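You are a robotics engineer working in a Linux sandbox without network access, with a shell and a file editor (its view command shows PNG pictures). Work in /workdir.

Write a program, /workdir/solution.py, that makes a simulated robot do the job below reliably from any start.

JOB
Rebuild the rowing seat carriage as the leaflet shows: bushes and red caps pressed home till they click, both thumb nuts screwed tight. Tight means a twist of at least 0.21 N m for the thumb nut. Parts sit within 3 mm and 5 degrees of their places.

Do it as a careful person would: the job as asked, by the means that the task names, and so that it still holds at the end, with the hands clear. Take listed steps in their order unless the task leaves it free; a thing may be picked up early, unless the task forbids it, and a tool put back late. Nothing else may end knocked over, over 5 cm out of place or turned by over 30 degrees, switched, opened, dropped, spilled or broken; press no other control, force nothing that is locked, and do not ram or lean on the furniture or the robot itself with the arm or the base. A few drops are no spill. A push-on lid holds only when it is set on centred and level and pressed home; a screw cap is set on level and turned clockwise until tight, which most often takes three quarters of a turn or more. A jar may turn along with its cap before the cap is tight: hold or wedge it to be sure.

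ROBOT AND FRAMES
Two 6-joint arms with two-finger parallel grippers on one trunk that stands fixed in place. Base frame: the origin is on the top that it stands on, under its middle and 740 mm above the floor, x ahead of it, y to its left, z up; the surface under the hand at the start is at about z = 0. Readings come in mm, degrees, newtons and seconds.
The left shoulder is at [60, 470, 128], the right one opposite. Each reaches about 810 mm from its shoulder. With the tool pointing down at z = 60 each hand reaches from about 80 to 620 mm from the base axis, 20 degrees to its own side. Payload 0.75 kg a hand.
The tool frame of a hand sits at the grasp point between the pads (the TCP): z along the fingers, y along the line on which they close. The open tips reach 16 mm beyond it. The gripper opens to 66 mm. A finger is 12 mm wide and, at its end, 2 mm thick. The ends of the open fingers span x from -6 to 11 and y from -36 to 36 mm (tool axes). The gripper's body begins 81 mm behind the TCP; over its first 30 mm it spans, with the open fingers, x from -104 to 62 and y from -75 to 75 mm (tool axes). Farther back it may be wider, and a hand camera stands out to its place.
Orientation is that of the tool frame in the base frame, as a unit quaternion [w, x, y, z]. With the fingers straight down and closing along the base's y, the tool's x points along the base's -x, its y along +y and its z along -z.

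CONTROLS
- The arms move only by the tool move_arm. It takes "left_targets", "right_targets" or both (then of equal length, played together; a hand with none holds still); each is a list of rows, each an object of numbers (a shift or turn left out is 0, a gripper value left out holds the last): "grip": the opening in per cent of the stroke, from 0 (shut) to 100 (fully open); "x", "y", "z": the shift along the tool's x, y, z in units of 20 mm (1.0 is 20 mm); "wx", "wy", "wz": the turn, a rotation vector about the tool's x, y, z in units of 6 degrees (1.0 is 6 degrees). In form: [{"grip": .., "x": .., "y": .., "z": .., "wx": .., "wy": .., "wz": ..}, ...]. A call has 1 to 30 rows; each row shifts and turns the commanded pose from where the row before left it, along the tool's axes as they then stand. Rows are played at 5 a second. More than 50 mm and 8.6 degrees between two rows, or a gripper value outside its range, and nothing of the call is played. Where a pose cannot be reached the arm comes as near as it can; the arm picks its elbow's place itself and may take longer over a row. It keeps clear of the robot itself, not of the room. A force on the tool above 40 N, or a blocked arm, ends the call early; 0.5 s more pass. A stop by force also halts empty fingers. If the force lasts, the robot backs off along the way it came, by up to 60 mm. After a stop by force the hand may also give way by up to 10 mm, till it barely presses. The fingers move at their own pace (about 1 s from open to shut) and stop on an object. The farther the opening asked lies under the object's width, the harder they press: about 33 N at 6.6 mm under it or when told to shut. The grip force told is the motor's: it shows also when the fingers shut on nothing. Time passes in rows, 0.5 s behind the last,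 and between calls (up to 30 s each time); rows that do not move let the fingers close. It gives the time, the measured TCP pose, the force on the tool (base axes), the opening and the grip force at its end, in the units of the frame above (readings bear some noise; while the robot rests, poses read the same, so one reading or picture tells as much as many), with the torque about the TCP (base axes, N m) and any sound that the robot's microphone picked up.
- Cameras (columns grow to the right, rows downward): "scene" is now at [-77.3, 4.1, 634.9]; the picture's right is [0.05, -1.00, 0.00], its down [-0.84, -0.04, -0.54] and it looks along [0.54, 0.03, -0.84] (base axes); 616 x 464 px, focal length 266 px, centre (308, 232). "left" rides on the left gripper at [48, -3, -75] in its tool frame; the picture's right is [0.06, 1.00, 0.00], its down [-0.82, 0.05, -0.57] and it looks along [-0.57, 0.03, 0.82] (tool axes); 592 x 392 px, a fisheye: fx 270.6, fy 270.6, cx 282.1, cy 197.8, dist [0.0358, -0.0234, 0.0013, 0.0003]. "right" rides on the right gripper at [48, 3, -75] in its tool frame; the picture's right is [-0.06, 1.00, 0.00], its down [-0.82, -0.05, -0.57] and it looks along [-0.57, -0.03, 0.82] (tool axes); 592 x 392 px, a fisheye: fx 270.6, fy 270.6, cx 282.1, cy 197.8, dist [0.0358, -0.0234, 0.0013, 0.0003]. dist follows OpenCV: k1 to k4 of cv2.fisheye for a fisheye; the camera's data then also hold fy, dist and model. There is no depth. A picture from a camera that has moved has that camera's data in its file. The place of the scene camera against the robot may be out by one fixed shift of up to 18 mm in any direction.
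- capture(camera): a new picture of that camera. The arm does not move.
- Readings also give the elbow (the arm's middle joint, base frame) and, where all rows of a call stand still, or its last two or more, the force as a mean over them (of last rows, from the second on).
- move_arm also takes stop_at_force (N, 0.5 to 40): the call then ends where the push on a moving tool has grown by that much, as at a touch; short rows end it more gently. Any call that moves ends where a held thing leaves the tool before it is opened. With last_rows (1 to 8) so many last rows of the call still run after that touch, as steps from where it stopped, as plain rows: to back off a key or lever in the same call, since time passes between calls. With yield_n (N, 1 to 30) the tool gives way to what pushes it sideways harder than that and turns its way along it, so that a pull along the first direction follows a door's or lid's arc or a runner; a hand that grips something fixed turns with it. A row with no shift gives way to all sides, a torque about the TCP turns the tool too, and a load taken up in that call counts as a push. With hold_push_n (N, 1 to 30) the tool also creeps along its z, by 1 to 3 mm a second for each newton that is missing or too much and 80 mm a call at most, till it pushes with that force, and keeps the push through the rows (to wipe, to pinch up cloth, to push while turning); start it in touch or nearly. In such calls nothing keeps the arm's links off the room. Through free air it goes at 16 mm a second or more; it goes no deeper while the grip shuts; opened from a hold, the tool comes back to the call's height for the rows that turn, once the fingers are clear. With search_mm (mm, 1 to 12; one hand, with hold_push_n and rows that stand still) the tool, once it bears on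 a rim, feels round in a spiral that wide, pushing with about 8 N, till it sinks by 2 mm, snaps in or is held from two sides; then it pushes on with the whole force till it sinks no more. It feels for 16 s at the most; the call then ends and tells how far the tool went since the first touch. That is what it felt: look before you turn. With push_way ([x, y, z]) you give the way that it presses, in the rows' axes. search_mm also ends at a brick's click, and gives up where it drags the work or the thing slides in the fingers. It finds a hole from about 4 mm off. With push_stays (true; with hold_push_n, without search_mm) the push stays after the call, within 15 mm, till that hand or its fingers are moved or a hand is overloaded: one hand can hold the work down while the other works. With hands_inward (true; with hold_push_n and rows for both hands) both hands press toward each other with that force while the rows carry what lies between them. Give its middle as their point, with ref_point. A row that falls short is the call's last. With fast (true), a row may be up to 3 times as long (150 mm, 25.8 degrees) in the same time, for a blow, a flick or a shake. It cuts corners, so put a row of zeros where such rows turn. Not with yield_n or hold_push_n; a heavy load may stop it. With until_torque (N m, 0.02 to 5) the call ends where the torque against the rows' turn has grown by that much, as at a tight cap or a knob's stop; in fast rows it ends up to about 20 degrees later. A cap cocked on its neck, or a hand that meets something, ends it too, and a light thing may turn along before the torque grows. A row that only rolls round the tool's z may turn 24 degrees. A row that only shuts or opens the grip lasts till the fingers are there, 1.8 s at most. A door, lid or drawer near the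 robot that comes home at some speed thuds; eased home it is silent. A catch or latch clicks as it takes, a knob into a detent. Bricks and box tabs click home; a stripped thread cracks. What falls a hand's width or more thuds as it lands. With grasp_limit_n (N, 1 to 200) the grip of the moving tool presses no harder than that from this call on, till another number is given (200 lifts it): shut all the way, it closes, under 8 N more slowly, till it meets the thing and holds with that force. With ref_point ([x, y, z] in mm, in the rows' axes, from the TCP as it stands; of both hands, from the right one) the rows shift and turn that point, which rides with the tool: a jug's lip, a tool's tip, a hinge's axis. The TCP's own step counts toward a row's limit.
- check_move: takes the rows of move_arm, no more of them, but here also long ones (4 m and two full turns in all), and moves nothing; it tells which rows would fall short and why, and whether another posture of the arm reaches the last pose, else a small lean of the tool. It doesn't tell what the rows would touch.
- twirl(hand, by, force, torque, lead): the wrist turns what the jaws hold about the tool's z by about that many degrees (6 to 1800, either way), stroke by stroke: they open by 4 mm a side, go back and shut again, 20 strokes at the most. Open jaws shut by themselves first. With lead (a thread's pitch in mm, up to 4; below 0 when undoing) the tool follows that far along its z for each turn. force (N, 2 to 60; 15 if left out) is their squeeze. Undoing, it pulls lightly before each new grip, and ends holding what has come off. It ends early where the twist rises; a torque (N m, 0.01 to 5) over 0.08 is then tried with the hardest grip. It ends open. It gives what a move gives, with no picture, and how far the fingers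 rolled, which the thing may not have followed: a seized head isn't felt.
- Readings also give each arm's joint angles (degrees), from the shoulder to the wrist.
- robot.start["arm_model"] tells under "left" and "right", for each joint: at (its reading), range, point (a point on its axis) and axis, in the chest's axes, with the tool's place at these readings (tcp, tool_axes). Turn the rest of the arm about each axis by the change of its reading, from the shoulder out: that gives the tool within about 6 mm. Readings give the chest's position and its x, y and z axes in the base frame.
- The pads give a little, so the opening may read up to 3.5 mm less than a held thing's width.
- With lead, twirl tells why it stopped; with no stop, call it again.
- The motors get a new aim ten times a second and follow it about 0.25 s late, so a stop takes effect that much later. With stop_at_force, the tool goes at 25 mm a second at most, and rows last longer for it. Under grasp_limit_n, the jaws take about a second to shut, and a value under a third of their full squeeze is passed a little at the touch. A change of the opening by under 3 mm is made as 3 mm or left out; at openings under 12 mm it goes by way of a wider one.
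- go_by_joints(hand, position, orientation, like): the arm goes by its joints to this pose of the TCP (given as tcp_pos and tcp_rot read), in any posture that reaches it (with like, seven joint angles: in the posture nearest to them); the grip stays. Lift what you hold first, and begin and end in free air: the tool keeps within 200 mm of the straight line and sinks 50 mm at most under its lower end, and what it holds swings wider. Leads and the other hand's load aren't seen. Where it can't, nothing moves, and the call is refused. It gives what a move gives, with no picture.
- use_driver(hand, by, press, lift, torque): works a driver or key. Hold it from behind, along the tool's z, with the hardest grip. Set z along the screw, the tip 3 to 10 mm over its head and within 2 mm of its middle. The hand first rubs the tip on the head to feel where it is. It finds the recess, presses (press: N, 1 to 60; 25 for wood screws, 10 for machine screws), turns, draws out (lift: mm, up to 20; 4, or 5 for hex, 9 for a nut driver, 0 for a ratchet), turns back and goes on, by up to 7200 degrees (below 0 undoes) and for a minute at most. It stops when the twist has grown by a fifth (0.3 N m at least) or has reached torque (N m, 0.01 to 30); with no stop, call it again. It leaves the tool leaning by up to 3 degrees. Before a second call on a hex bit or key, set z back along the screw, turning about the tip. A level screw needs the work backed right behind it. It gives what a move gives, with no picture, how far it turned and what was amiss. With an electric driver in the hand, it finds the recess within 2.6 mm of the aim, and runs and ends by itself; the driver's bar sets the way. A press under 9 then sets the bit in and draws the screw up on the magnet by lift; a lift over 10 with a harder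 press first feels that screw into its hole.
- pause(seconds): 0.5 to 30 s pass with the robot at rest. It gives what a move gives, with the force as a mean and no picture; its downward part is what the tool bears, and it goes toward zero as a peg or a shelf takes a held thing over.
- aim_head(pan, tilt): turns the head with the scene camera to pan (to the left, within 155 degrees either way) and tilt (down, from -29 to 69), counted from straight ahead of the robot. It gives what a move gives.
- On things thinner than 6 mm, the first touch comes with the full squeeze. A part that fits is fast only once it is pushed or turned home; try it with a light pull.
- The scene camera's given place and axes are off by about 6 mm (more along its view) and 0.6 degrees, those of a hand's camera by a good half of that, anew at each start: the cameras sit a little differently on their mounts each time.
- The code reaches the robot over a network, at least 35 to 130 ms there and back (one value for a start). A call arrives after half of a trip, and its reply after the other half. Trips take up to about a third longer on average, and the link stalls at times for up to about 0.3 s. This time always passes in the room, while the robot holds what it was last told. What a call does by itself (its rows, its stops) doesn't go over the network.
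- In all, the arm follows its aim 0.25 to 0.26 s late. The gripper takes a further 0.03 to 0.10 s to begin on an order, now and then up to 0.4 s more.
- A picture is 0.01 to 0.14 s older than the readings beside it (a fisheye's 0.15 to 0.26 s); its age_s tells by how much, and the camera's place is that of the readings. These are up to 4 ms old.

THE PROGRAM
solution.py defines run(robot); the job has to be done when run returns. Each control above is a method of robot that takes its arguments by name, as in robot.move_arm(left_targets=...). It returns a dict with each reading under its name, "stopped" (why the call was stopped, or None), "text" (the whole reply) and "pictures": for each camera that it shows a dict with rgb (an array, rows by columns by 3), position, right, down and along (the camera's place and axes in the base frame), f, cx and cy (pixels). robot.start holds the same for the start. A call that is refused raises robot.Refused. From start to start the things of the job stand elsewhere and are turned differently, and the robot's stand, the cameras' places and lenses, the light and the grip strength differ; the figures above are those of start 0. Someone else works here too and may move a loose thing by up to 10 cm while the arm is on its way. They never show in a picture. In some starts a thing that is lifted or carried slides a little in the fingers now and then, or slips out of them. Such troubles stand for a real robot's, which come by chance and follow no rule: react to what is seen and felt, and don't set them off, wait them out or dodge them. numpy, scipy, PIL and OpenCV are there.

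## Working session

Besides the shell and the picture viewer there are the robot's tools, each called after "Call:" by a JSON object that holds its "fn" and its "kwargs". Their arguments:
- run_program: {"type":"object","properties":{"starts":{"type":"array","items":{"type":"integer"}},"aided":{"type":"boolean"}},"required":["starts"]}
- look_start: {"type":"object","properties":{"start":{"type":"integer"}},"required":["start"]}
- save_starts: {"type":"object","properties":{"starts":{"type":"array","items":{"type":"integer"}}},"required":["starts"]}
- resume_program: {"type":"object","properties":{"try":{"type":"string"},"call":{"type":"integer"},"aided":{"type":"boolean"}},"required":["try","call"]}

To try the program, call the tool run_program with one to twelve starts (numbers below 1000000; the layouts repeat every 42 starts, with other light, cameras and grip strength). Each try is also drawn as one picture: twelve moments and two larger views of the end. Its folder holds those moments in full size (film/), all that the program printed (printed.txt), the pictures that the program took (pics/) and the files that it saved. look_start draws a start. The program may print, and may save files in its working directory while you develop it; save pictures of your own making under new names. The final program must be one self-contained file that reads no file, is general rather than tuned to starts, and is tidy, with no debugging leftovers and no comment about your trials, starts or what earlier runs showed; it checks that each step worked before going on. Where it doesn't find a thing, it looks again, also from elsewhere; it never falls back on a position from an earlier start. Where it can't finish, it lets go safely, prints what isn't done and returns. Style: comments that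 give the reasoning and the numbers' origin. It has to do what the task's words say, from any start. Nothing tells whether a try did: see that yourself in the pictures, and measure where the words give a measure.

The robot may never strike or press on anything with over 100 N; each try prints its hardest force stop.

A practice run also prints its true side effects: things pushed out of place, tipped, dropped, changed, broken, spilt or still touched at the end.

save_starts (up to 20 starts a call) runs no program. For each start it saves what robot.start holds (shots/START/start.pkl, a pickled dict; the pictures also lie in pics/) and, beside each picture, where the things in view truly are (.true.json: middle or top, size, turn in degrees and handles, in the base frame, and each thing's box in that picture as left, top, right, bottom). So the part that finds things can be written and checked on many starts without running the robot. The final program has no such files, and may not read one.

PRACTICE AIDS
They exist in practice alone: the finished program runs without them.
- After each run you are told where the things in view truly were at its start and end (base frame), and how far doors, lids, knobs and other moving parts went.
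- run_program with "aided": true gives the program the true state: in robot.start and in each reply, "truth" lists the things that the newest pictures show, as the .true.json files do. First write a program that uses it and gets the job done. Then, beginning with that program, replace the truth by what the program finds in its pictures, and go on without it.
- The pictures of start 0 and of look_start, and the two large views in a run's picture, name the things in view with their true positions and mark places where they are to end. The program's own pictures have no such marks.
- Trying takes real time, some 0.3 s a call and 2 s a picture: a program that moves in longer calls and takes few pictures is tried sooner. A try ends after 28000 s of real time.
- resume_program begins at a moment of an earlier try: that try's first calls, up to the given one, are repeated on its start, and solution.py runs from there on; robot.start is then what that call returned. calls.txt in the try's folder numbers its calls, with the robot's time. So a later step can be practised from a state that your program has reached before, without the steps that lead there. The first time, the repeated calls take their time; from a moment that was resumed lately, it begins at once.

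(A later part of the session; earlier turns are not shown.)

```bash
cd /workdir; for s in 6 48 90; do echo == $s; grep -E "PLATE|plate|TROUBLE|grip" runs/028_start$s/notes.txt | cut -c1-220; done; python3 - <<'E'
import json
for t in json.load(open('/workdir/shots/6/pics/000_scene.true.json')) if __import__('os').path.exists('/workdir/shots/6/pics/000_scene.true.json') else []: 
    if 'plate' in str(t): print(t)
E
ls shots/6 shots/6/pics
```

```text
== 6
[4 p1 t5] loose side plate [ 240. -408.] 0 1.00; push cap [ 238. -226.] 0 0.99; spacer sleeve [222. 162.] 0 0.97; spacer ring [279. 258.] 0 0.96; bronze bush [574. 252.] 0 0.94; spacer sleeve [175. 170.] 0 0.93; spacer r
[18 p7 t39] loose side plate [ 240. -404.] 0 1.00; push cap [ 241. -225.] 0 0.99; spacer sleeve [225. 163.] 0 0.98; spacer ring [282. 260.] 0 0.96; bronze bush [577. 254.] 0 0.94; spacer sleeve [178. 170.] 0 0.94; spacer
[20 p8 t42]    plate 0.98 [ 245.8 -411.4    8.5] [-0.4  1.  57.3] 51.55
[20 p8 t42]    sees side plate [ 245.8 -411.4    8.5] 1 1.00;
[20 p8 t42] candidate plate 0.35 -90 0
[25 p9 t51]    grip 3.80 31.20 [0.1, -0.2, 4.3]
[28 p10 t54] PLATE 0 0 4.90 [-0.9, -1.1, -8.1] [([244.0, -410.0, 54.0], 9)] 5.20 [1.6, 1.4, -5.5] [([246.0, -407.0, 81.0], 18)]
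[29 p11 t54]    load side plate 0.55 [  4.3 -53.7  38.9] [ 14.6 -10.5 -54.4] 5.20
[39 p12 t70] loose side plate [ 244. -400.] 0 1.00; push cap [ 241. -224.] 0 0.99; spacer sleeve [225. 163.] 0 0.98; spacer ring [282. 260.] 0 0.96; bronze bush [577. 254.] 0 0.94; spacer sleeve [178. 170.] 0 0.94; space
[41 p13 t73]    plate 0.95 [ 251.3 -407.1    8.5] [-0.4  1.  57.3] 51.43
[41 p13 t73]    sees side plate [ 251.3 -407.1    8.5] 1 1.00;
[41 p13 t73] candidate plate 0.36 -90 0
[46 p14 t82]    grip 3.50 31.00 [1.5, 0.0, 5.9]
[49 p15 t85] PLATE 2 0 3.50 [-0.1, -0.6, -5.4] [([250.0, -404.0, 63.0], 3)] 3.50 [-0.3, 0.5, -5.4] [([250.0, -404.0, 94.0], 4)]
[50 p16 t85]    load side plate 0.78 [  3.3 -56.9  24. ] [  1.2  -0.5 -57.3] 3.50
[57 p17 t97] loose side plate [ 244. -400.] 0 1.00; push cap [ 241. -224.] 0 0.99; spacer sleeve [225. 163.] 0 0.98; spacer ring [282. 260.] 0 0.96; spacer sleeve [178. 170.] 0 0.94; bronze bush [577. 254.] 0 0.94; space
[59 p18 t100]    plate 0.95 [ 251.5 -406.3    8.6] [-0.5  0.9 57.3] 51.21
[59 p18 t100]    sees side plate [ 251.5 -406.3    8.6] 1 1.00;
[59 p18 t100] candidate plate 0.36 -90 0
[64 p19 t108]    grip 3.50 31.90 [0.7, 0.2, 4.8]
[67 p20 t111] PLATE 4 0 3.50 [0.0, 0.3, -5.5] [([250.0, -404.0, 63.0], 1)] 3.50 [0.0, -1.3, -5.0] [([250.0, -404.0, 94.0], 2)]
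[68 p21 t111]    load side plate 0.70 [  1.3 -57.   25.9] [  0.4  -0.1 -57.3] 3.50
[75 p22 t123] loose side plate [ 244. -400.] 0 1.00; push cap [ 241. -224.] 0 0.99; spacer sleeve [225. 163.] 0 0.98; spacer ring [282. 260.] 0 0.96; bronze bush [577. 254.] 0 0.94; spacer sleeve [178. 170.] 0 0.94; spac
[77 p23 t126]    plate 0.93 [ 251.6 -406.7    8.4] [-0.4  1.  57.3] 50.75
[77 p23 t126]    sees side plate [ 251.6 -406.7    8.4] 1 1.00;
[77 p23 t126] candidate plate 0.36 -90 0
[79 p24 t130] TROUBLE the side plate is no longer where it was
[81 p25 t133] loose side plate [ 332. -444.] 0 1.00; push cap [ 241. -224.] 0 0.99; spacer sleeve [225. 163.] 0 0.98; spacer ring [282. 260.] 0 0.96; bronze bush [577. 254.] 0 0.95; spacer sleeve [178. 170.] 0 0.94; spac
[83 p26 t136]    plate 0.99 [ 335.3 -447.     9.2] [-0.5  0.8 57.3] 49.71
[83 p26 t136]    sees side plate [ 335.3 -447.     9.2] 1 1.00;
[83 p26 t136] candidate plate 19.12 -90 48
[89 p27 t148]    grip 3.50 31.00 [1.0, 0.3, 0.7]
[92 p28 t151] PLATE 0 -3 3.50 [1.5, -0.8, -5.4] [([330.0, -449.0, 64.0], 1), ([405.0, 472.0, 59.0], 90)] 3.50 [1.2, -0.3, -5.0] [([330.0, -448.0, 96.0], 3)]
[93 p29 t151]    load side plate 0.72 [ 14.9 -57.1  16.8] [-44.   -0.2 -36.7] 3.50
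[101 p30 t165] loose side plate [ 328. -444.] 0 1.00; push cap [ 241. -224.] 0 0.99; spacer sleeve [225. 163.] 0 0.98; spacer ring [282. 260.] 0 0.96; bronze bush [577. 254.] 0 0.95; spacer sleeve [178. 170.] 0 0.94; spa
[103 p31 t168]    plate 0.99 [ 332.7 -449.1    9.2] [-0.6  0.8 57.3] 49.41
[103 p31 t168]    sees side plate [ 332.7 -449.1    9.2] 1 1.00;
[103 p31 t168] candidate plate 10.92 90 -40
[108 p32 t179]    grip 3.50 31.10 [-0.5, 0.8, 7.2]
[111 p33 t182] PLATE 0 0 3.50 [-0.9, 0.2, -4.6] [([333.0, -447.0, 60.0], 1)] 3.50 [0.4, 0.3, -4.0] [([332.0, -447.0, 90.0], 3)]
[112 p34 t182]    load side plate 0.85 [-5.6 57.  20.5] [ 37.9   0.1 -43. ] 3.50
[119 p35 t195] loose side plate [ 332. -448.] 0 1.00; push cap [ 241. -224.] 0 0.99; spacer sleeve [225. 163.] 0 0.98; spacer ring [282. 260.] 0 0.96; bronze bush [577. 254.] 0 0.95; spacer sleeve [178. 170.] 0 0.94; spa
== 48
[4 p1 t5] loose side plate [ 240. -408.] 0 1.00; push cap [ 238. -226.] 0 0.99; bronze bush [573. 252.] 0 0.99; spacer ring [278. 258.] 0 0.99; spacer sleeve [222. 162.] 0 0.98; spacer ring [338. 130.] 0 0.98; bronze bus
[18 p7 t40] loose side plate [ 240. -404.] 0 1.00; push cap [ 239. -222.] 0 0.99; bronze bush [573. 257.] 0 0.99; spacer ring [278. 261.] 0 0.99; spacer sleeve [222. 164.] 0 0.98; spacer ring [338. 133.] 0 0.98; bronze b
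[20 p8 t43]    plate 0.98 [ 247.2 -409.    10. ] [-0.4  1.3 57.3] 51.89
[20 p8 t43]    sees side plate [ 247.2 -409.    10. ] 1 1.00;
[20 p8 t43] candidate plate 0.36 -90 0
[25 p9 t51]    grip 3.60 30.30 [-0.9, -0.2, 3.8]
[28 p10 t54] PLATE 0 0 5.00 [-1.8, 0.9, -7.7] [([240.0, -410.0, 52.0], 8)] 5.60 [1.6, 1.7, -5.5] [([245.0, -408.0, 79.0], 19)]
[29 p11 t54]    load side plate 0.22 [  2.5 -57.2  22.3] [  0.6  -0.2 -57.3] 5.60
[38 p12 t70] loose side plate [ 244. -400.] 0 1.00; push cap [ 239. -222.] 0 0.99; bronze bush [573. 257.] 0 0.99; spacer ring [278. 261.] 0 0.99; spacer sleeve [222. 164.] 0 0.98; spacer ring [338. 133.] 0 0.98; bronze 
[40 p13 t73]    plate 0.89 [ 250.  -405.7    9.3] [-1.   1.4 57.3] 51.23
[40 p13 t73]    sees side plate [ 250.  -405.7    9.3] 2 1.00;
[40 p13 t73] candidate plate 0.37 -90 0
[46 p14 t83]    grip 3.60 29.90 [0.2, 1.3, 3.4]
[49 p15 t86] PLATE 2 0 5.00 [-1.3, -0.7, -7.2] [([246.0, -407.0, 54.0], 9)] 4.30 [2.1, 1.2, -4.8] [([246.0, -405.0, 87.0], 9)]
[50 p16 t86]    load side plate 0.37 [  2.8 -57.2  24.3] [  0.1   0.9 -57.3] 4.30
[62 p17 t105] loose side plate [ 244. -400.] 0 1.00; push cap [ 239. -222.] 0 0.99; spacer ring [278. 261.] 0 0.99; bronze bush [573. 257.] 0 0.99; spacer sleeve [222. 164.] 0 0.98; spacer ring [338. 133.] 0 0.97; bronze
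[64 p18 t108]    plate 0.95 [ 249.6 -404.8   10.1] [-0.7  1.2 57.3] 51.10
[64 p18 t108]    sees side plate [ 249.6 -404.8   10.1] 1 1.00;
[64 p18 t108] candidate plate 0.36 -90 0
[66 p19 t111] TROUBLE the side plate is no longer where it was
[68 p20 t115] loose side plate [ 208. -336.] 0 1.00; push cap [ 240. -222.] 0 0.99; bronze bush [573. 257.] 0 0.99; spacer ring [278. 261.] 0 0.99; spacer sleeve [222. 164.] 0 0.98; spacer ring [338. 133.] 0 0.98; bronze
[70 p21 t118]    plate 0.92 [ 211.6 -337.3   10. ] [-0.3  0.7 57.3] 51.63
[70 p21 t118]    sees side plate [ 211.6 -337.3   10. ] 1 1.00;
[70 p21 t118] candidate plate 0.45 -90 0
[75 p22 t127]    grip 3.60 29.60 [-0.1, -1.3, 5.2]
[78 p23 t130] PLATE 0 3 3.60 [-0.2, -0.5, -3.8] [([207.0, -338.0, 63.0], 0)] 3.60 [0.4, -0.3, -5.4] [([207.0, -339.0, 92.0], 1)]
[79 p24 t130]    load side plate 0.81 [  0.4 -56.8  22.2] [ -1.4  -1.2 -57.3] 3.60
[86 p25 t143] loose side plate [ 208. -336.] 0 1.00; push cap [ 240. -222.] 0 0.99; bronze bush [573. 257.] 0 0.99; spacer ring [278. 260.] 0 0.98; spacer sleeve [222. 164.] 0 0.98; spacer ring [338. 133.] 0 0.98; bronze
[88 p26 t146]    plate 0.86 [ 212.  -337.2    9.9] [-0.1  0.6 57.3] 51.45
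[88 p26 t146]    sees side plate [ 212.  -337.2    9.9] 1 1.00;
[88 p26 t146] candidate plate 0.44 -90 0
[93 p27 t155]    grip 3.60 30.10 [-1.2, 0.3, 2.2]
[96 p28 t158] PLATE 0 -3 3.60 [-1.3, 0.2, -4.8] [([208.0, -339.0, 61.0], 0)] 3.60 [-0.3, 0.3, -4.3] [([207.0, -340.0, 92.0], 2)]
[97 p29 t158]    load side plate 0.75 [  6.2 -56.8  21.6] [ -1.3  -1.1 -57.3] 3.60
[104 p30 t171] loose side plate [ 208. -336.] 0 1.00; bronze bush [573. 257.] 0 0.99; spacer ring [278. 261.] 0 0.99; push cap [ 240. -222.] 0 0.99; spacer sleeve [222. 164.] 0 0.98; spacer ring [338. 133.] 0 0.97; bronz
[106 p31 t175]    plate 0.82 [ 212.9 -337.7   10.4] [ 0.2  0.7 57.3] 50.20
[106 p31 t175]    sees side plate [ 212.9 -337.7   10.4] 1 1.00;
[106 p31 t175] candidate plate 0.45 -90 0
[111 p32 t184]    grip 3.60 30.30 [0.3, -1.5, 3.1]
[114 p33 t187] PLATE 0 0 3.60 [0.0, 0.0, -5.2] [([209.0, -339.0, 62.0], 0)] 3.60 [-0.6, 0.1, -4.4] [([208.0, -339.0, 92.0], 1)]
[115 p34 t187]    load side plate 0.73 [  3.  -56.8  22.9] [ -0.7  -1.  -57.3] 3.60
[122 p35 t200] loose side plate [ 208. -336.] 0 1.00; bronze bush [573. 257.] 0 0.99; push cap [ 240. -222.] 0 0.99; spacer ring [278. 261.] 0 0.98; spacer sleeve [222. 164.] 0 0.98; spacer ring [338. 133.] 0 0.97; bronz
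== 90
[4 p1 t5] loose side plate [ 220. -408.] 0 1.00; bronze bush [466. 196.] 0 0.98; spacer sleeve [209. 162.] 0 0.98; spacer ring [326. 129.] 0 0.97; guide roller [318. 318.] 0 0.96; bronze bush [562. 250.] 0 0.96; push cap
[18 p7 t40] loose side plate [ 236. -404.] 0 1.00; bronze bush [482. 205.] 0 0.98; spacer sleeve [222. 167.] 0 0.97; spacer ring [339. 136.] 0 0.96; bronze bush [577. 258.] 0 0.96; guide roller [332. 326.] 0 0.96; push c
[20 p8 t43]    plate 0.97 [ 248.  -409.2   11.6] [-0.5  0.9 57.3] 51.53
[20 p8 t43]    sees side plate [ 248.  -409.2   11.6] 1 1.00;
[20 p8 t43] candidate plate 0.35 -90 0
[26 p9 t53]    grip 3.50 32.60 [-0.6, -0.2, 1.5]
[29 p10 t57] PLATE 0 0 4.80 [-0.8, 0.2, -7.6] [([243.0, -410.0, 53.0], 9)] 5.00 [1.9, 1.4, -5.7] [([245.0, -408.0, 83.0], 16)]
[30 p11 t57]    load side plate 0.84 [ -1.3 -54.4  31.6] [ 10.4  -9.8 -55.5] 5.00
[40 p12 t74] loose side plate [ 244. -400.] 0 1.00; bronze bush [482. 205.] 0 0.98; spacer sleeve [222. 167.] 0 0.98; push cap [ 238. -222.] 0 0.97; spacer ring [339. 136.] 0 0.97; bronze bush [577. 258.] 0 0.96; guide r
[42 p13 t77]    plate 0.97 [ 253.6 -406.8   11.3] [-0.6  1.1 57.3] 51.42
[42 p13 t77]    sees side plate [ 253.6 -406.8   11.3] 1 1.00;
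[42 p13 t77] candidate plate 0.35 -90 0
[49 p14 t88]    grip 3.50 32.70 [0.2, 0.7, 2.6]
[52 p15 t92] PLATE 2 0 4.80 [-0.1, -0.5, -7.0] [([249.0, -406.0, 54.0], 8)] 3.50 [0.6, 1.1, -5.8] [([250.0, -405.0, 91.0], 6)]
[53 p16 t92]    load side plate 0.83 [  2.2 -56.5  25.4] [  3.8  -1.3 -57.2] 3.50
[60 p17 t104] loose side plate [ 248. -404.] 0 1.00; bronze bush [482. 204.] 0 0.98; spacer sleeve [222. 167.] 0 0.98; push cap [ 238. -222.] 0 0.97; spacer ring [339. 136.] 0 0.97; guide roller [332. 326.] 0 0.96; bronz
[62 p18 t107]    plate 0.95 [ 259.8 -411.3   11.4] [-0.3  1.1 57.3] 51.21
[62 p18 t107]    sees side plate [ 259.8 -411.3   11.4] 1 1.00;
[62 p18 t107] candidate plate 0.35 -90 0
[68 p19 t117]    grip 3.50 32.90 [0.8, 0.6, 5.0]
[71 p20 t120] PLATE 4 0 3.50 [0.1, 1.2, -4.8] [([256.0, -410.0, 63.0], 3)] 3.50 [0.5, 0.4, -4.2] [([256.0, -411.0, 93.0], 5)]
[72 p21 t120]    load side plate 0.77 [  3.1 -56.5  27.2] [  1.9  -1.2 -57.3] 3.50
[79 p22 t133] loose side plate [ 248. -404.] 0 1.00; spacer sleeve [222. 167.] 0 0.98; bronze bush [482. 205.] 0 0.98; bronze bush [577. 258.] 0 0.97; spacer ring [339. 136.] 0 0.97; guide roller [332. 326.] 0 0.96; spac
[81 p23 t136]    plate 0.96 [ 259.3 -409.5   11.5] [-0.4  0.7 57.3] 50.78
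[81 p23 t136]    sees side plate [ 259.3 -409.5   11.5] 1 1.00;
[81 p23 t136] candidate plate 0.35 -90 0
[87 p24 t146]    grip 3.50 33.30 [2.0, 0.6, 5.4]
[90 p25 t150] PLATE 0 3 3.50 [0.4, 0.0, -4.6] [([255.0, -409.0, 61.0], 3)] 3.50 [0.0, 0.7, -4.2] [([255.0, -409.0, 94.0], 5)]
[91 p26 t150]    load side plate 0.77 [  0.8 -56.7  22.6] [  2.5  -1.1 -57.2] 3.50
[98 p27 t163] loose side plate [ 248. -404.] 0 1.00; spacer sleeve [222. 167.] 0 0.98; bronze bush [482. 205.] 0 0.97; push cap [ 238. -222.] 0 0.97; spacer ring [339. 136.] 0 0.96; guide roller [332. 326.] 0 0.96; bronz
[100 p28 t166]    plate 0.97 [ 259.2 -407.6   12.1] [-0.3  0.8 57.3] 50.48
[100 p28 t166]    sees side plate [ 259.2 -407.6   12.1] 1 1.00;
[100 p28 t166] candidate plate 0.35 -90 0
[106 p29 t176]    grip 3.50 32.70 [0.1, 1.4, 5.7]
[109 p30 t179] PLATE 0 -3 3.50 [0.2, 0.4, -4.9] [([256.0, -405.0, 62.0], 1)] 3.50 [0.5, -1.0, -4.5] [([255.0, -405.0, 94.0], 2)]
[110 p31 t179]    load side plate 0.74 [  4.7 -56.7  22.2] [ -0.   -0.6 -57.3] 3.50
[117 p32 t192] loose side plate [ 248. -404.] 0 1.00; bronze bush [482. 205.] 0 0.98; spacer sleeve [222. 167.] 0 0.98; push cap [ 237. -222.] 0 0.97; spacer ring [339. 136.] 0 0.97; bronze bush [577. 258.] 0 0.96; guide
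[119 p33 t195]    plate 0.95 [ 260.4 -407.8   11.7] [-0.6  0.9 57.3] 49.86
[119 p33 t195]    sees side plate [ 260.4 -407.8   11.7] 1 1.00;
[119 p33 t195] candidate plate 0.36 -90 0
[125 p34 t205]    grip 3.50 32.80 [1.5, -0.6, 5.0]
[128 p35 t209] PLATE 0 0 3.50 [0.2, -0.2, -4.0] [([256.0, -408.0, 62.0], 1)] 3.50 [0.2, -1.1, -5.4] [([256.0, -407.0, 92.0], 2)]
[129 p36 t209]    load side plate 0.81 [  3.2 -56.7  22.4] [ -0.6  -0.6 -57.3] 3.50
[136 p37 t222] loose side plate [ 248. -404.] 0 1.00; bronze bush [482. 205.] 0 0.98; spacer sleeve [222. 167.] 0 0.98; push cap [ 238. -222.] 0 0.97; spacer ring [339. 136.] 0 0.97; guide roller [332. 326.] 0 0.96; spac
shots/6:
pics
start.pkl

shots/6/pics:
000_left.json
000_left.png
000_left.true.json
000_right.json
000_right.png
000_right.true.json
000_scene.json
000_scene.png
000_scene.true.json
```

```bash
cd /workdir; cat src/50_room.py
```

```text
# ------------------------------------------------------------------ what stands where

class Part:
    """A part, its pose, and how well it last matched a picture."""

    def __init__(self, kind, place, score=1.0, close=False):
        self.kind, self.place, self.score = kind, place, score
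        self.close = close          # whether a hand's camera has just seen it
        self.sure = score > 0.68    # whether it has ever matched as only real parts do
        self.ends_known = False     # whether it is certain which end is its top

    @property
    def middle(self):
        return carry(self.place, Z * self.kind.height / 2)

    @property
    def axis(self):
        return self.place[:3, 2]

    @property
    def lies(self):
        return abs(self.axis[2]) < 0.8

    @property
    def shape(self):
        return ROUGH_PLATE if self.kind is PLATE and not self.close else self.kind

    def way_to(self, other):
        return length(self.middle[:2] - other.middle[:2])

    def continues(self, old):
        """Take over what is known from an earlier sight of this part."""
        self.sure |= old.sure
        if old.ends_known and abs(self.axis @ old.axis) > 0.85:
            self.place, self.ends_known = self.place if self.axis @ old.axis > 0 else self.end_for_end(), True

    def end_for_end(self):
        """The pose of a round part that rests in the same place with its ends swapped."""
        return self.turned(180 * (Z if self.lies else self.place[:3, 0]))

    def turned(self, vector):
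        """The part's pose after a turn about its middle."""
        axes = turn(vector) @ self.place[:3, :3]
        return pose(self.middle - axes[:, 2] * self.kind.height / 2, axes)

    def resting(self, axes, eye):
        """The pose in which a round part would rest with these axes, and be seen from the eye where it is seen now."""
        kind = self.kind
        seen = self.middle + self.axis * kind.hub / 2
        up = kind.rise(axes[:, 2]) - kind.rise(self.axis) + (axes[2, 2] - self.axis[2]) * kind.hub / 2
        return pose(seen + (seen - eye) * up / (seen - eye)[2] - axes[:, 2] * (kind.height + kind.hub) / 2, axes)


class Room:
    """The loose parts, the work so far, and a map of how high anything else on the table may be."""

    LEVEL = 5.0
    CEILING = 300.0
    # The robot's own body, with the 8 mm by which it keeps clear of itself: the scene camera's mast,
    # which leans back over the table, and the feet of the arms.
    BODY = [(pose(), Post(51, 45)), (pose(), Post(38, 95)), (pose([8, 0, 0], turn(Y * -8)), Post(27, 620)),
            *((pose([60, y, 0]), foot) for y in (470, -470) for foot in (Post(110, 78), Post(52, 160)))]

    def __init__(self, belief):
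        self.belief = belief
        self.fitted = []        # Parts, in the frame's axes
        self.upset = set()      # the kinds of which a part may have fallen over
        self.unseen = np.ones(GROUND.shape[:2], bool)       # the cells where no view has shown the table
        self.clutter = np.zeros(GROUND.shape[:2], bool)     # the large patches of them: leaflets and racks
        self.clear()

    def clear(self):
        self.loose = []         # Parts, in the base's axes
        self.heights = np.full(GROUND.shape[:2], self.CEILING)
        self.field = None

    @property
    def lid(self):
        """The side plate once it is fitted, else None."""
        return next((part for part in self.fitted if part.kind is PLATE), None)

    def on_frame(self, skip=None):
        """Pose and shape of the pins and the parts that show on them, but for one pin with its stack."""
        lid = self.lid
        floor = lid.place[2, 3] if lid else DECK
        things = [(pose([pin.x, pin.y, floor]), Post(pin.radius, pin.top - floor)) for pin in AXLES + THIN_PINS]
        things += [(part.place, part.kind) for part in self.fitted if part is not lid and part.place[2, 3] >= floor]
        return [(self.belief.frame() @ place, shape) for place, shape in things
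                if not isinstance(skip, Pin) or length(place[:2, 3] - skip[:2]) > 1]

    def things(self, skip=None):
        """Pose and shape of all that has a model, but for one loose part or pin. Doubtful parts are left to the map."""
        frame, lid = self.belief.frame(), self.lid
        things = [*self.BODY, (frame, Box([*-TRAY_HALF, 0], [*TRAY_HALF, DECK])), *self.on_frame(skip)]
        if lid:
            things += [(frame, Box([*-PLATE.half, 0], [*PLATE.half, lid.place[2, 3]])), (frame @ lid.place, PLATE)]
        return things + [(part.place, part.shape) for part in self.loose if part is not skip and part.sure]

    @staticmethod
    def silhouettes(view, things):
        """For each of these things, pixels whose hull it fills. What reaches right up to the lens is left out."""
        hulls = [carry(place, shape.hull) for place, shape in things]
        return [view.project((points[:, None] + points) / 2).reshape(-1, 2) for points in hulls
                if (carry(invert(view.pose), points)[:, 2] > 30).all()]

    def carve(self, view, reach=np.inf, doubt=3):
        """Lower the map wherever this view sees the table through the air above a cell.

        doubt is how far, in pixels, the view's aim may be off.
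        """
        table = (cv2.GaussianBlur(view.table, (0, 0), 0.8) > 0.4).astype(np.uint8)
        if self.field is None:
            self.find_edges_of_table(view, table)
        # What has a model of its own is not mapped.
        for pixels in self.silhouettes(view, self.things()):
            hull = cv2.convexHull(pixels.astype(np.int32))
            cv2.fillConvexPoly(table, hull, 1)
            cv2.polylines(table, [hull], True, 1, 2 * doubt + 4)
        table = cv2.morphologyEx(table, cv2.MORPH_CLOSE, np.ones((3, 3)))
        table = cv2.erode(table * view.usable, disc(doubt))
        cells = np.nonzero((self.heights > 0) & (length(GROUND - view.pose[:3, 3]) < reach))
        points, heights = GROUND[cells], self.heights[cells]
        for level in np.arange(0, min(self.CEILING, view.pose[2, 3] - 20), self.LEVEL):
            open_cells = np.flatnonzero(heights > level)
            if len(open_cells):
                heights[open_cells[sample(table, view.project(points[open_cells] + Z * level)) > 0.5]] = level
        self.heights[cells] = heights
        if self.field is None:
            self.lean_leaflet()
        self.find_clutter()
        layers = [np.full(self.heights.shape, 99, np.float32)]
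        for level in np.arange(0, self.CEILING + 1, self.LEVEL):
            free = (self.heights <= level).astype(np.uint8)
            outside, inside = (np.minimum(cv2.distanceTransform(mask, cv2.DIST_L2, 3), 25) for mask in (free, 1 - free))
            aside = CELL * (outside - inside)
            layers.append(np.minimum(np.clip(aside, -20, 99), np.maximum(layers[-1], -self.LEVEL) + self.LEVEL))
        self.field = np.array(layers[1:])

    def find_edges_of_table(self, view, table):
        """The table stands square to the robot, against a wall, and runs on to the left. The floor is no obstacle."""
        wood = (sample(table, view.project(GROUND)) > 0).astype(np.uint8)
        wood = cv2.morphologyEx(wood, cv2.MORPH_OPEN, np.ones((7, 7)))
        x, y = (np.ma.array(GROUND[..., axis], mask=wood == 0) for axis in (0, 1))
        # The arms and the leaflets hide up to two thirds of an edge.
        near, self.wall, right = (np.percentile(ends.compressed(), share)
                                  for ends, share in ((x.min(0), 20), (x.max(0), 85), (y.min(1), 20)))
        self.top = (x.data > near + 20) & (x.data < self.wall - 20) & (y.data > right + 20)
        self.heights[~self.top] = 0
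        # Only the leaflets along the wall are tall. The other job's largest plate stands 120 mm high.
        self.heights[self.top & (x.data < self.wall - 200)] = 150

    def lean_leaflet(self):
        """The leaflet behind the frame leans back by 30 degrees, which no view from the front can show."""
        offset = GROUND - self.belief.frame()[:3, 3]
        tall = (self.heights > 100) & (offset[..., 0] > TRAY_HALF[0]) & (abs(offset[..., 1]) < 300)
        self.heights[tall] = np.minimum(self.heights, 5 + 2 * CELL * np.cumsum(tall, 0))[tall]

    def find_clutter(self):
        """The largest part with its shadow hides some 8000 square mm of table; the other job's rack, twice that."""
        self.unseen &= (self.heights > 0) | ~self.top
        solid = cv2.morphologyEx((self.unseen & self.top).astype(np.uint8), cv2.MORPH_OPEN, disc(3))
        _, labels, sizes, _ = cv2.connectedComponentsWithStats(solid)
        self.clutter = (sizes[labels, cv2.CC_STAT_AREA] * CELL ** 2 > 10000) & (solid > 0)

    def clearance(self, points, skip=None):
        """Distance of each point from everything but the table, up to 40 mm."""
        levels = np.clip(points[..., 2] // self.LEVEL, 0, len(self.field) - 1).astype(int)
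        above = np.maximum(points[..., 2] - self.CEILING, 0)
        least = np.minimum(self.field[(levels, *cells_of(points))] + above, 40)
        # What lies to the left of the map is unknown, and is treated like the wall.
        least = np.minimum(least, ([self.wall, GROUND[0, -1, 1]] - points[..., :2]).min(-1))
        low, high = points.reshape(-1, 3).min(0) - 40, points.reshape(-1, 3).max(0) + 40
        for place, shape in self.things(skip):
            hull = carry(place, shape.hull)
            if (hull.max(0) > low).all() and (hull.min(0) < high).all():
                least = np.minimum(least, shape.distance(carry(invert(place), points)))
        return least

    def on_table(self, points):
        """Whether points lie well within the table's edge, and not in the clutter."""
        return (self.top & IN_REACH & ~self.clutter)[cells_of(points)]

    def spare(self, kind):
        return (1 if kind is PLATE else 2) - sum(part.kind is kind for part in self.fitted)

    def find_parts(self, view, reach):
        """The loose round parts that this view shows within reach of the camera."""
        eye = view.pose[:3, 3]
        ground = GROUND[(length(GROUND - eye) < reach) & IN_REACH]
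        offset = abs(carry(invert(self.belief.frame()), ground)[:, :2])
        on_tray = (offset < TRAY_HALF - 2).all(1)
        ground[on_tray, 2] = DECK
        if self.lid:
            ground[(offset < PLATE.half).all(1), 2] = self.lid.place[2, 3] + PLATE.thickness
        view = view.without(self.silhouettes(view, self.on_frame()))
        found = []
        for kind in filter(self.spare, KINDS):
            attitudes, where = (kind.attitudes(15), ground) if kind in self.upset else ([np.eye(3)], ground[~on_tray])
            for score, place in spot(view, kind, where, attitudes):
                # A match in the clutter is most likely a drawing or belongs to the other job; a white one
                # on the frame is most likely its glare.
                glare = kind is SEAT_ROLLER and Part(kind, place).middle[2] > DECK
                score *= 0.55 if glare or self.clutter[cells_of(place[:3, 3])] else 1
                found.append(Part(kind, place, score, length(place[:3, 3] - eye) < 230))
        # Of two matches in one place, or on one spot of the picture, the better one holds.
        seen, rest = [], view.without([])
        for part in sorted(found, key=lambda part: -part.score):
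            apart = all(part.way_to(other) > part.kind.radius + other.kind.radius for other in seen)
            if apart and sample(rest.usable - view.usable, view.project([part.middle]))[0] > -0.5:
                seen.append(part)
                rest.cover(view.project(carry(part.place, part.kind.hull)), 1)
        return seen

    def notice(self, view, reach=np.inf):
        """Bring the list of loose parts up to date. A part leaves it only for a better match, or for the bare table."""
        seen = self.find_parts(view, reach)
        plates = [part for part in self.loose if part.kind is PLATE]
        known = []
        for old in (part for part in self.loose if part.kind is not PLATE):
            old.close = False
            # A part that lies may have rolled on a little.
            rivals = [part for part in seen if old.way_to(part) < (30 + 30 * old.lies if part.kind is old.kind else 18)]
            again = min((part for part in rivals if part.kind is old.kind), key=old.way_to, default=None)
            rings = np.vstack([radius * spokes(8) for radius in (0.7 * old.kind.radius, old.kind.radius + 6)])
            gone = sample(view.table, view.project(old.middle + rings)).mean() >= 0.9
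            if again:
                again.continues(old)
            elif not gone and all(part.score < old.score for part in rivals):
                known.append(old)
                seen = [part for part in seen if part not in rivals]
        self.loose = plates + seen + known
```

```bash
cd /workdir; for d in runs/02[34567]_*; do echo "$d $(grep 'load side plate' $d/notes.txt | head -4 | sed -E 's/^\[[^]]*\] +load side plate//; s/\[[^]]*\] \[/[/' | tr '\n' '|')"; done | cut -c1-230 | grep '|'
```

```text
runs/023_start20  0.73 [  0.7  -0.7 -57.3] 3.60| 0.90 [  0.6  -1.  -57.3] 3.60| 0.95 [  0.6  -1.  -57.3] 3.60| 0.87 [  0.1   0.5 -57.3] 3.60|
runs/023_start21  0.84 [  1.5   0.9 -57.3] 3.60| 0.94 [  1.3   1.2 -57.3] 3.60| 0.98 [  1.1   1.4 -57.3] 3.60| 0.90 [  2.3   0.7 -57.2] 3.60|
runs/023_start23  0.72 [  0.9  -0.7 -57.3] 3.60| 0.85 [  0.7  -0.9 -57.3] 3.60| 0.80 [  1.1  -1.  -57.3] 3.60| 0.87 [ -0.    0.  -57.3] 3.60|
runs/023_start25  0.92 [  1.8   0.9 -57.3] 3.60| 1.00 [  1.7   1.4 -57.3] 3.60| 0.93 [  1.7   1.8 -57.2] 3.60| 0.98 [  3.1  -0.7 -57.2] 3.60|
runs/023_start28  0.89 [ -0.5   1.3 -57.3] 3.60| 0.86 [ -0.3   1.5 -57.3] 3.60| 0.90 [ -0.3   1.7 -57.3] 3.60| 0.81 [  0.2   0.6 -57.3] 3.60|
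runs/023_start29  0.73 [  1.5   0.5 -57.3] 3.70| 0.98 [  1.4   0.7 -57.3] 3.70| 0.94 [  1.4   0.8 -57.3] 3.70| 0.84 [  2.2   0.5 -57.3] 3.70|
runs/023_start30  0.77 [  1.3  -0.1 -57.3] 3.50| 0.87 [  1.2  -0.9 -57.3] 3.50| 0.91 [  1.1  -1.5 -57.3] 3.50| 0.84 [ -0.2   0.6 -57.3] 3.50|
runs/024_start25  0.91 [  1.4   1.1 -57.3] 3.60| 0.93 [  1.3   1.4 -57.3] 3.60| 0.92 [  1.2   1.8 -57.3] 3.60| 0.88 [  2.    0.2 -57.3] 3.60|
runs/024_start27  0.86 [ -0.9  -0.6 -57.3] 3.70| 0.86 [ -1.   -0.9 -57.3] 3.70| 0.88 [ -1.   -1.  -57.3] 3.70| 0.90 [ -2.   -0.1 -57.3] 3.70|
runs/024_start32  0.78 [  0.2   0.6 -57.3] 3.60| 0.91 [ -0.3  -0.9 -57.3] 3.60| 0.87 [ -0.3  -1.1 -57.3] 3.60| 0.84 [ -1.2   0.1 -57.3] 3.60|
runs/024_start33  0.76 [ -0.5  -0.3 -57.3] 3.50| 0.90 [ -0.9  -0.7 -57.3] 3.50| 0.86 [ -0.7  -0.8 -57.3] 3.50| 0.83 [ -1.6   0.7 -57.3] 3.50|
runs/024_start34  0.75 [ -1.7  -1.2 -57.3] 3.60| 0.82 [ -1.9  -1.1 -57.3] 3.60| 0.81 [ -1.8  -1.1 -57.3] 3.60| 0.86 [ -2.5  -0.1 -57.2] 3.60|
runs/024_start35  0.79 [  0.4  -0.8 -57.3] 3.60| 0.94 [  0.3  -0.9 -57.3] 3.60| 0.95 [  0.2  -1.1 -57.3] 3.60| 0.86 [ -2.1  -0.1 -57.3] 3.60|
runs/024_start36  0.76 [ -0.7   1.5 -57.3] 3.50| 0.98 [ -0.4   1.8 -57.3] 3.50| 0.87 [ -0.3   2.1 -57.3] 3.50| 0.83 [  0.2   0.9 -57.3] 3.60|
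runs/024_start37  0.98 [  0.7   0.7 -57.3] 3.60| 0.98 [  0.7   1.  -57.3] 3.60| 0.98 [  0.8   1.2 -57.3] 3.60| 0.84 [  1.    1.  -57.3] 3.60|
runs/024_start39  0.84 [  0.6  -0.2 -57.3] 3.50| 0.94 [  0.7  -0.8 -57.3] 3.50| 0.94 [  0.7  -1.3 -57.3] 3.50| 0.67 [  1.2  -0.5 -57.3] 3.50|
runs/024_start40  0.84 [  2.4  -0.7 -57.2] 3.50| 0.85 [  1.5   0.8 -57.3] 3.50| 0.89 [  1.1   1.  -57.3] 3.50| 0.92 [  1.5   0.3 -57.3] 3.50|
runs/025_start27  0.85 [ -0.5  -0.6 -57.3] 3.70| 0.86 [ -0.7  -0.9 -57.3] 3.70| 0.84 [ -0.6  -1.3 -57.3] 3.70| 0.77 [ -1.3  -0.5 -57.3] 3.70|
runs/025_start33  0.77 [ -0.2  -0.4 -57.3] 3.50| 0.83 [ -0.4  -0.7 -57.3] 3.50| 0.82 [ -0.4  -0.8 -57.3] 3.50| 0.86 [ -2.   -0.  -57.3] 3.50|
runs/025_start38  0.81 [ -1.    0.9 -57.3] 3.60| 0.90 [ -0.8   0.9 -57.3] 3.60| 0.93 [ -0.9   1.2 -57.3] 3.60| 0.91 [ -0.3   0.6 -57.3] 3.60|
runs/025_start41  0.76 [  1.3  -1.3 -57.3] 3.60| 0.95 [  1.1  -1.  -57.3] 3.60| 0.91 [  0.9  -0.9 -57.3] 3.60| 0.84 [  0.5   0.2 -57.3] 3.60|
runs/025_start43  0.84 [  1.6   0.8 -57.3] 3.60| 0.95 [  1.6   1.1 -57.3] 3.60| 0.94 [  1.7   1.4 -57.3] 3.60| 0.89 [  2.5  -0.  -57.2] 3.60|
runs/025_start44  0.88 [  0.9  -0.5 -57.3] 3.60| 0.92 [  0.9  -0.9 -57.3] 3.60| 0.96 [  1.   -0.9 -57.3] 3.60| 0.86 [  0.7  -0.5 -57.3] 3.60|
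runs/025_start46  0.93 [  1.5  -0.6 -57.3] 3.50| 0.91 [  1.5  -0.8 -57.3] 3.50| 0.91 [  1.4  -0.9 -57.3] 3.50| 0.83 [  1.2   0.3 -57.3] 3.50|
runs/025_start48  0.48 [ -1.3  -4.3 -57.1] 5.00| 0.82 [  9.4  -1.4 -56.5] 3.60| 0.85 [  9.2  -1.8 -56.5] 3.60| 0.81 [  8.5  -1.1 -56.7] 3.60|
runs/026_start38  0.72 [ -1.7   1.1 -57.3] 3.60| 0.89 [ -1.7   0.9 -57.3] 3.60| 0.92 [ -1.9   1.5 -57.2] 3.60| 0.86 [ -0.8   0.7 -57.3] 3.60|
runs/026_start41  0.72 [  0.1  -0.5 -57.3] 3.60| 0.85 [  0.4  -1.1 -57.3] 3.60| 0.94 [  0.2  -1.2 -57.3] 3.60| 0.81 [ -1.    0.6 -57.3] 3.60|
runs/026_start42  0.90 [  0.7   1.  -57.3] 3.50| 0.94 [  1.1   1.4 -57.3] 3.50| 0.94 [  0.8   1.8 -57.3] 3.50| 0.84 [  1.8   1.  -57.3] 3.50|
runs/026_start45  0.84 [  1.8   0.3 -57.3] 3.70| 0.94 [  0.7  -0.8 -57.3] 3.70| 0.95 [  0.6  -1.1 -57.3] 3.70| 0.76 [ -0.9   0.4 -57.3] 3.70|
runs/026_start47  0.81 [  0.7  -0.8 -57.3] 3.60| 0.95 [  0.5  -0.8 -57.3] 3.60| 0.99 [  0.4  -1.1 -57.3] 3.60| 0.82 [ -0.2   0.4 -57.3] 3.60|
runs/026_start49  0.81 [ -1.1  -1.1 -57.3] 3.50| 0.85 [ -1.1  -1.2 -57.3] 3.50| 0.97 [ -1.1  -1.2 -57.3] 3.50| 0.91 [ -2.7  -0.  -57.2] 3.50|
runs/026_start50  0.72 [  1.3  -0.6 -57.3] 3.60| 0.85 [  1.3  -0.7 -57.3] 3.60| 0.93 [  1.1  -1.  -57.3] 3.60| 0.87 [ -0.6  -0.8 -57.3] 3.60|
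runs/026_start51  0.86 [  0.8  -0.4 -57.3] 3.60| 0.87 [  1.   -1.  -57.3] 3.60| 0.95 [  1.   -1.3 -57.3] 3.60| 0.88 [ -0.6   0.3 -57.3] 3.60|
runs/026_start52  0.88 [ -0.    0.9 -57.3] 3.60| 0.92 [  0.1   1.  -57.3] 3.60| 0.94 [ -0.1   1.3 -57.3] 3.60| 0.92 [  0.5   0.7 -57.3] 3.60|
runs/026_start53  0.87 [  0.3   0.8 -57.3] 3.60| 0.83 [  0.6   1.2 -57.3] 3.60| 0.94 [  0.4   1.3 -57.3] 3.60| 0.92 [  0.7   0.6 -57.3] 3.60|
runs/026_start54  0.83 [  1.2   0.9 -57.3] 3.60| 0.92 [  1.1   0.7 -57.3] 3.60| 0.92 [  0.9   0.7 -57.3] 3.60| 0.92 [  1.9  -0.7 -57.3] 3.60|
runs/026_start55  0.77 [  0.4  -0.5 -57.3] 3.60| 0.81 [  0.6  -0.7 -57.3] 3.60| 0.95 [  0.4  -0.8 -57.3] 3.60| 0.82 [ -0.2  -0.  -57.3] 3.60|
runs/027_start45  0.84 [  1.3   0.2 -57.3] 3.70| 0.88 [  0.2  -0.9 -57.3] 3.70| 0.86 [  0.2  -1.3 -57.3] 3.70| 0.89 [ -0.6  -0.3 -57.3] 3.70|
runs/027_start48  0.35 [ -0.4  -0.9 -57.3] 5.00| 0.25 [  0.1   1.1 -57.3] 5.00| 0.20 [ -0.1   0.3 -57.3] 5.00| 0.12 [ -0.1   0.5 -57.3] 5.00|
runs/027_start53  0.81 [  0.4   1.2 -57.3] 3.60| 0.90 [  0.4   1.3 -57.3] 3.60| 0.92 [  0.3   1.5 -57.3] 3.60| 0.91 [  1.5   0.4 -57.3] 3.60|
runs/027_start56  0.76 [ -0.6  -1.  -57.3] 3.60| 0.80 [ -0.6  -1.1 -57.3] 3.60| 0.87 [ -0.6  -1.2 -57.3] 3.60| 0.80 [ -1.5   0.4 -57.3] 3.60|
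runs/027_start57  0.73 [  0.4  -0.3 -57.3] 3.50| 0.89 [  0.3  -0.6 -57.3] 3.50| 0.95 [  0.2  -1.4 -57.3] 3.50| 0.81 [ -1.4   0.4 -57.3] 3.50|
runs/027_start58  0.76 [  1.2  -1.1 -57.3] 3.70| 0.83 [  1.   -1.1 -57.3] 3.70| 0.94 [  1.   -1.2 -57.3] 3.70| 0.85 [ -0.4  -0.2 -57.3] 3.70|
runs/027_start59  0.88 [ -0.8  -0.5 -57.3] 3.60| 0.91 [ -1.   -1.  -57.3] 3.60| 0.95 [ -1.1  -1.3 -57.3] 3.60| 0.86 [ -2.8   0.  -57.2] 3.60|
runs/027_start60  0.85 [ -0.5   1.4 -57.3] 3.50| 0.91 [ -0.3   1.6 -57.3] 3.50| 0.90 [ -0.5   1.4 -57.3] 3.50| 0.87 [  0.5   0.4 -57.3] 3.50|
runs/027_start61  0.92 [ 13.   -0.6 -55.8] 3.50| 0.94 [ 12.7  -1.  -55.9] 3.50| 0.85 [ 12.7  -1.1 -55.9] 3.50| 0.74 [ 11.5   0.2 -56.1] 3.50|
runs/027_start62  0.91 [  1.4  -1.5 -57.3] 3.80| 0.64 [  1.4  -1.5 -57.3] 3.80| 0.65 [  1.3  -1.6 -57.3] 3.80| 0.57 [ -0.3  -0.8 -57.3] 3.50|
runs/027_start63  0.87 [  1.4   0.7 -57.3] 3.70| 0.96 [  1.4   0.9 -57.3] 3.70| 0.96 [  1.3   1.2 -57.3] 3.70| 0.86 [  2.1   0.8 -57.3] 3.70|
runs/027_start64  0.82 [  0.4   0.8 -57.3] 3.70| 0.95 [  0.8   1.2 -57.3] 3.70| 0.90 [  0.8   1.5 -57.3] 3.70| 0.87 [  1.6   0.5 -57.3] 3.70|
```

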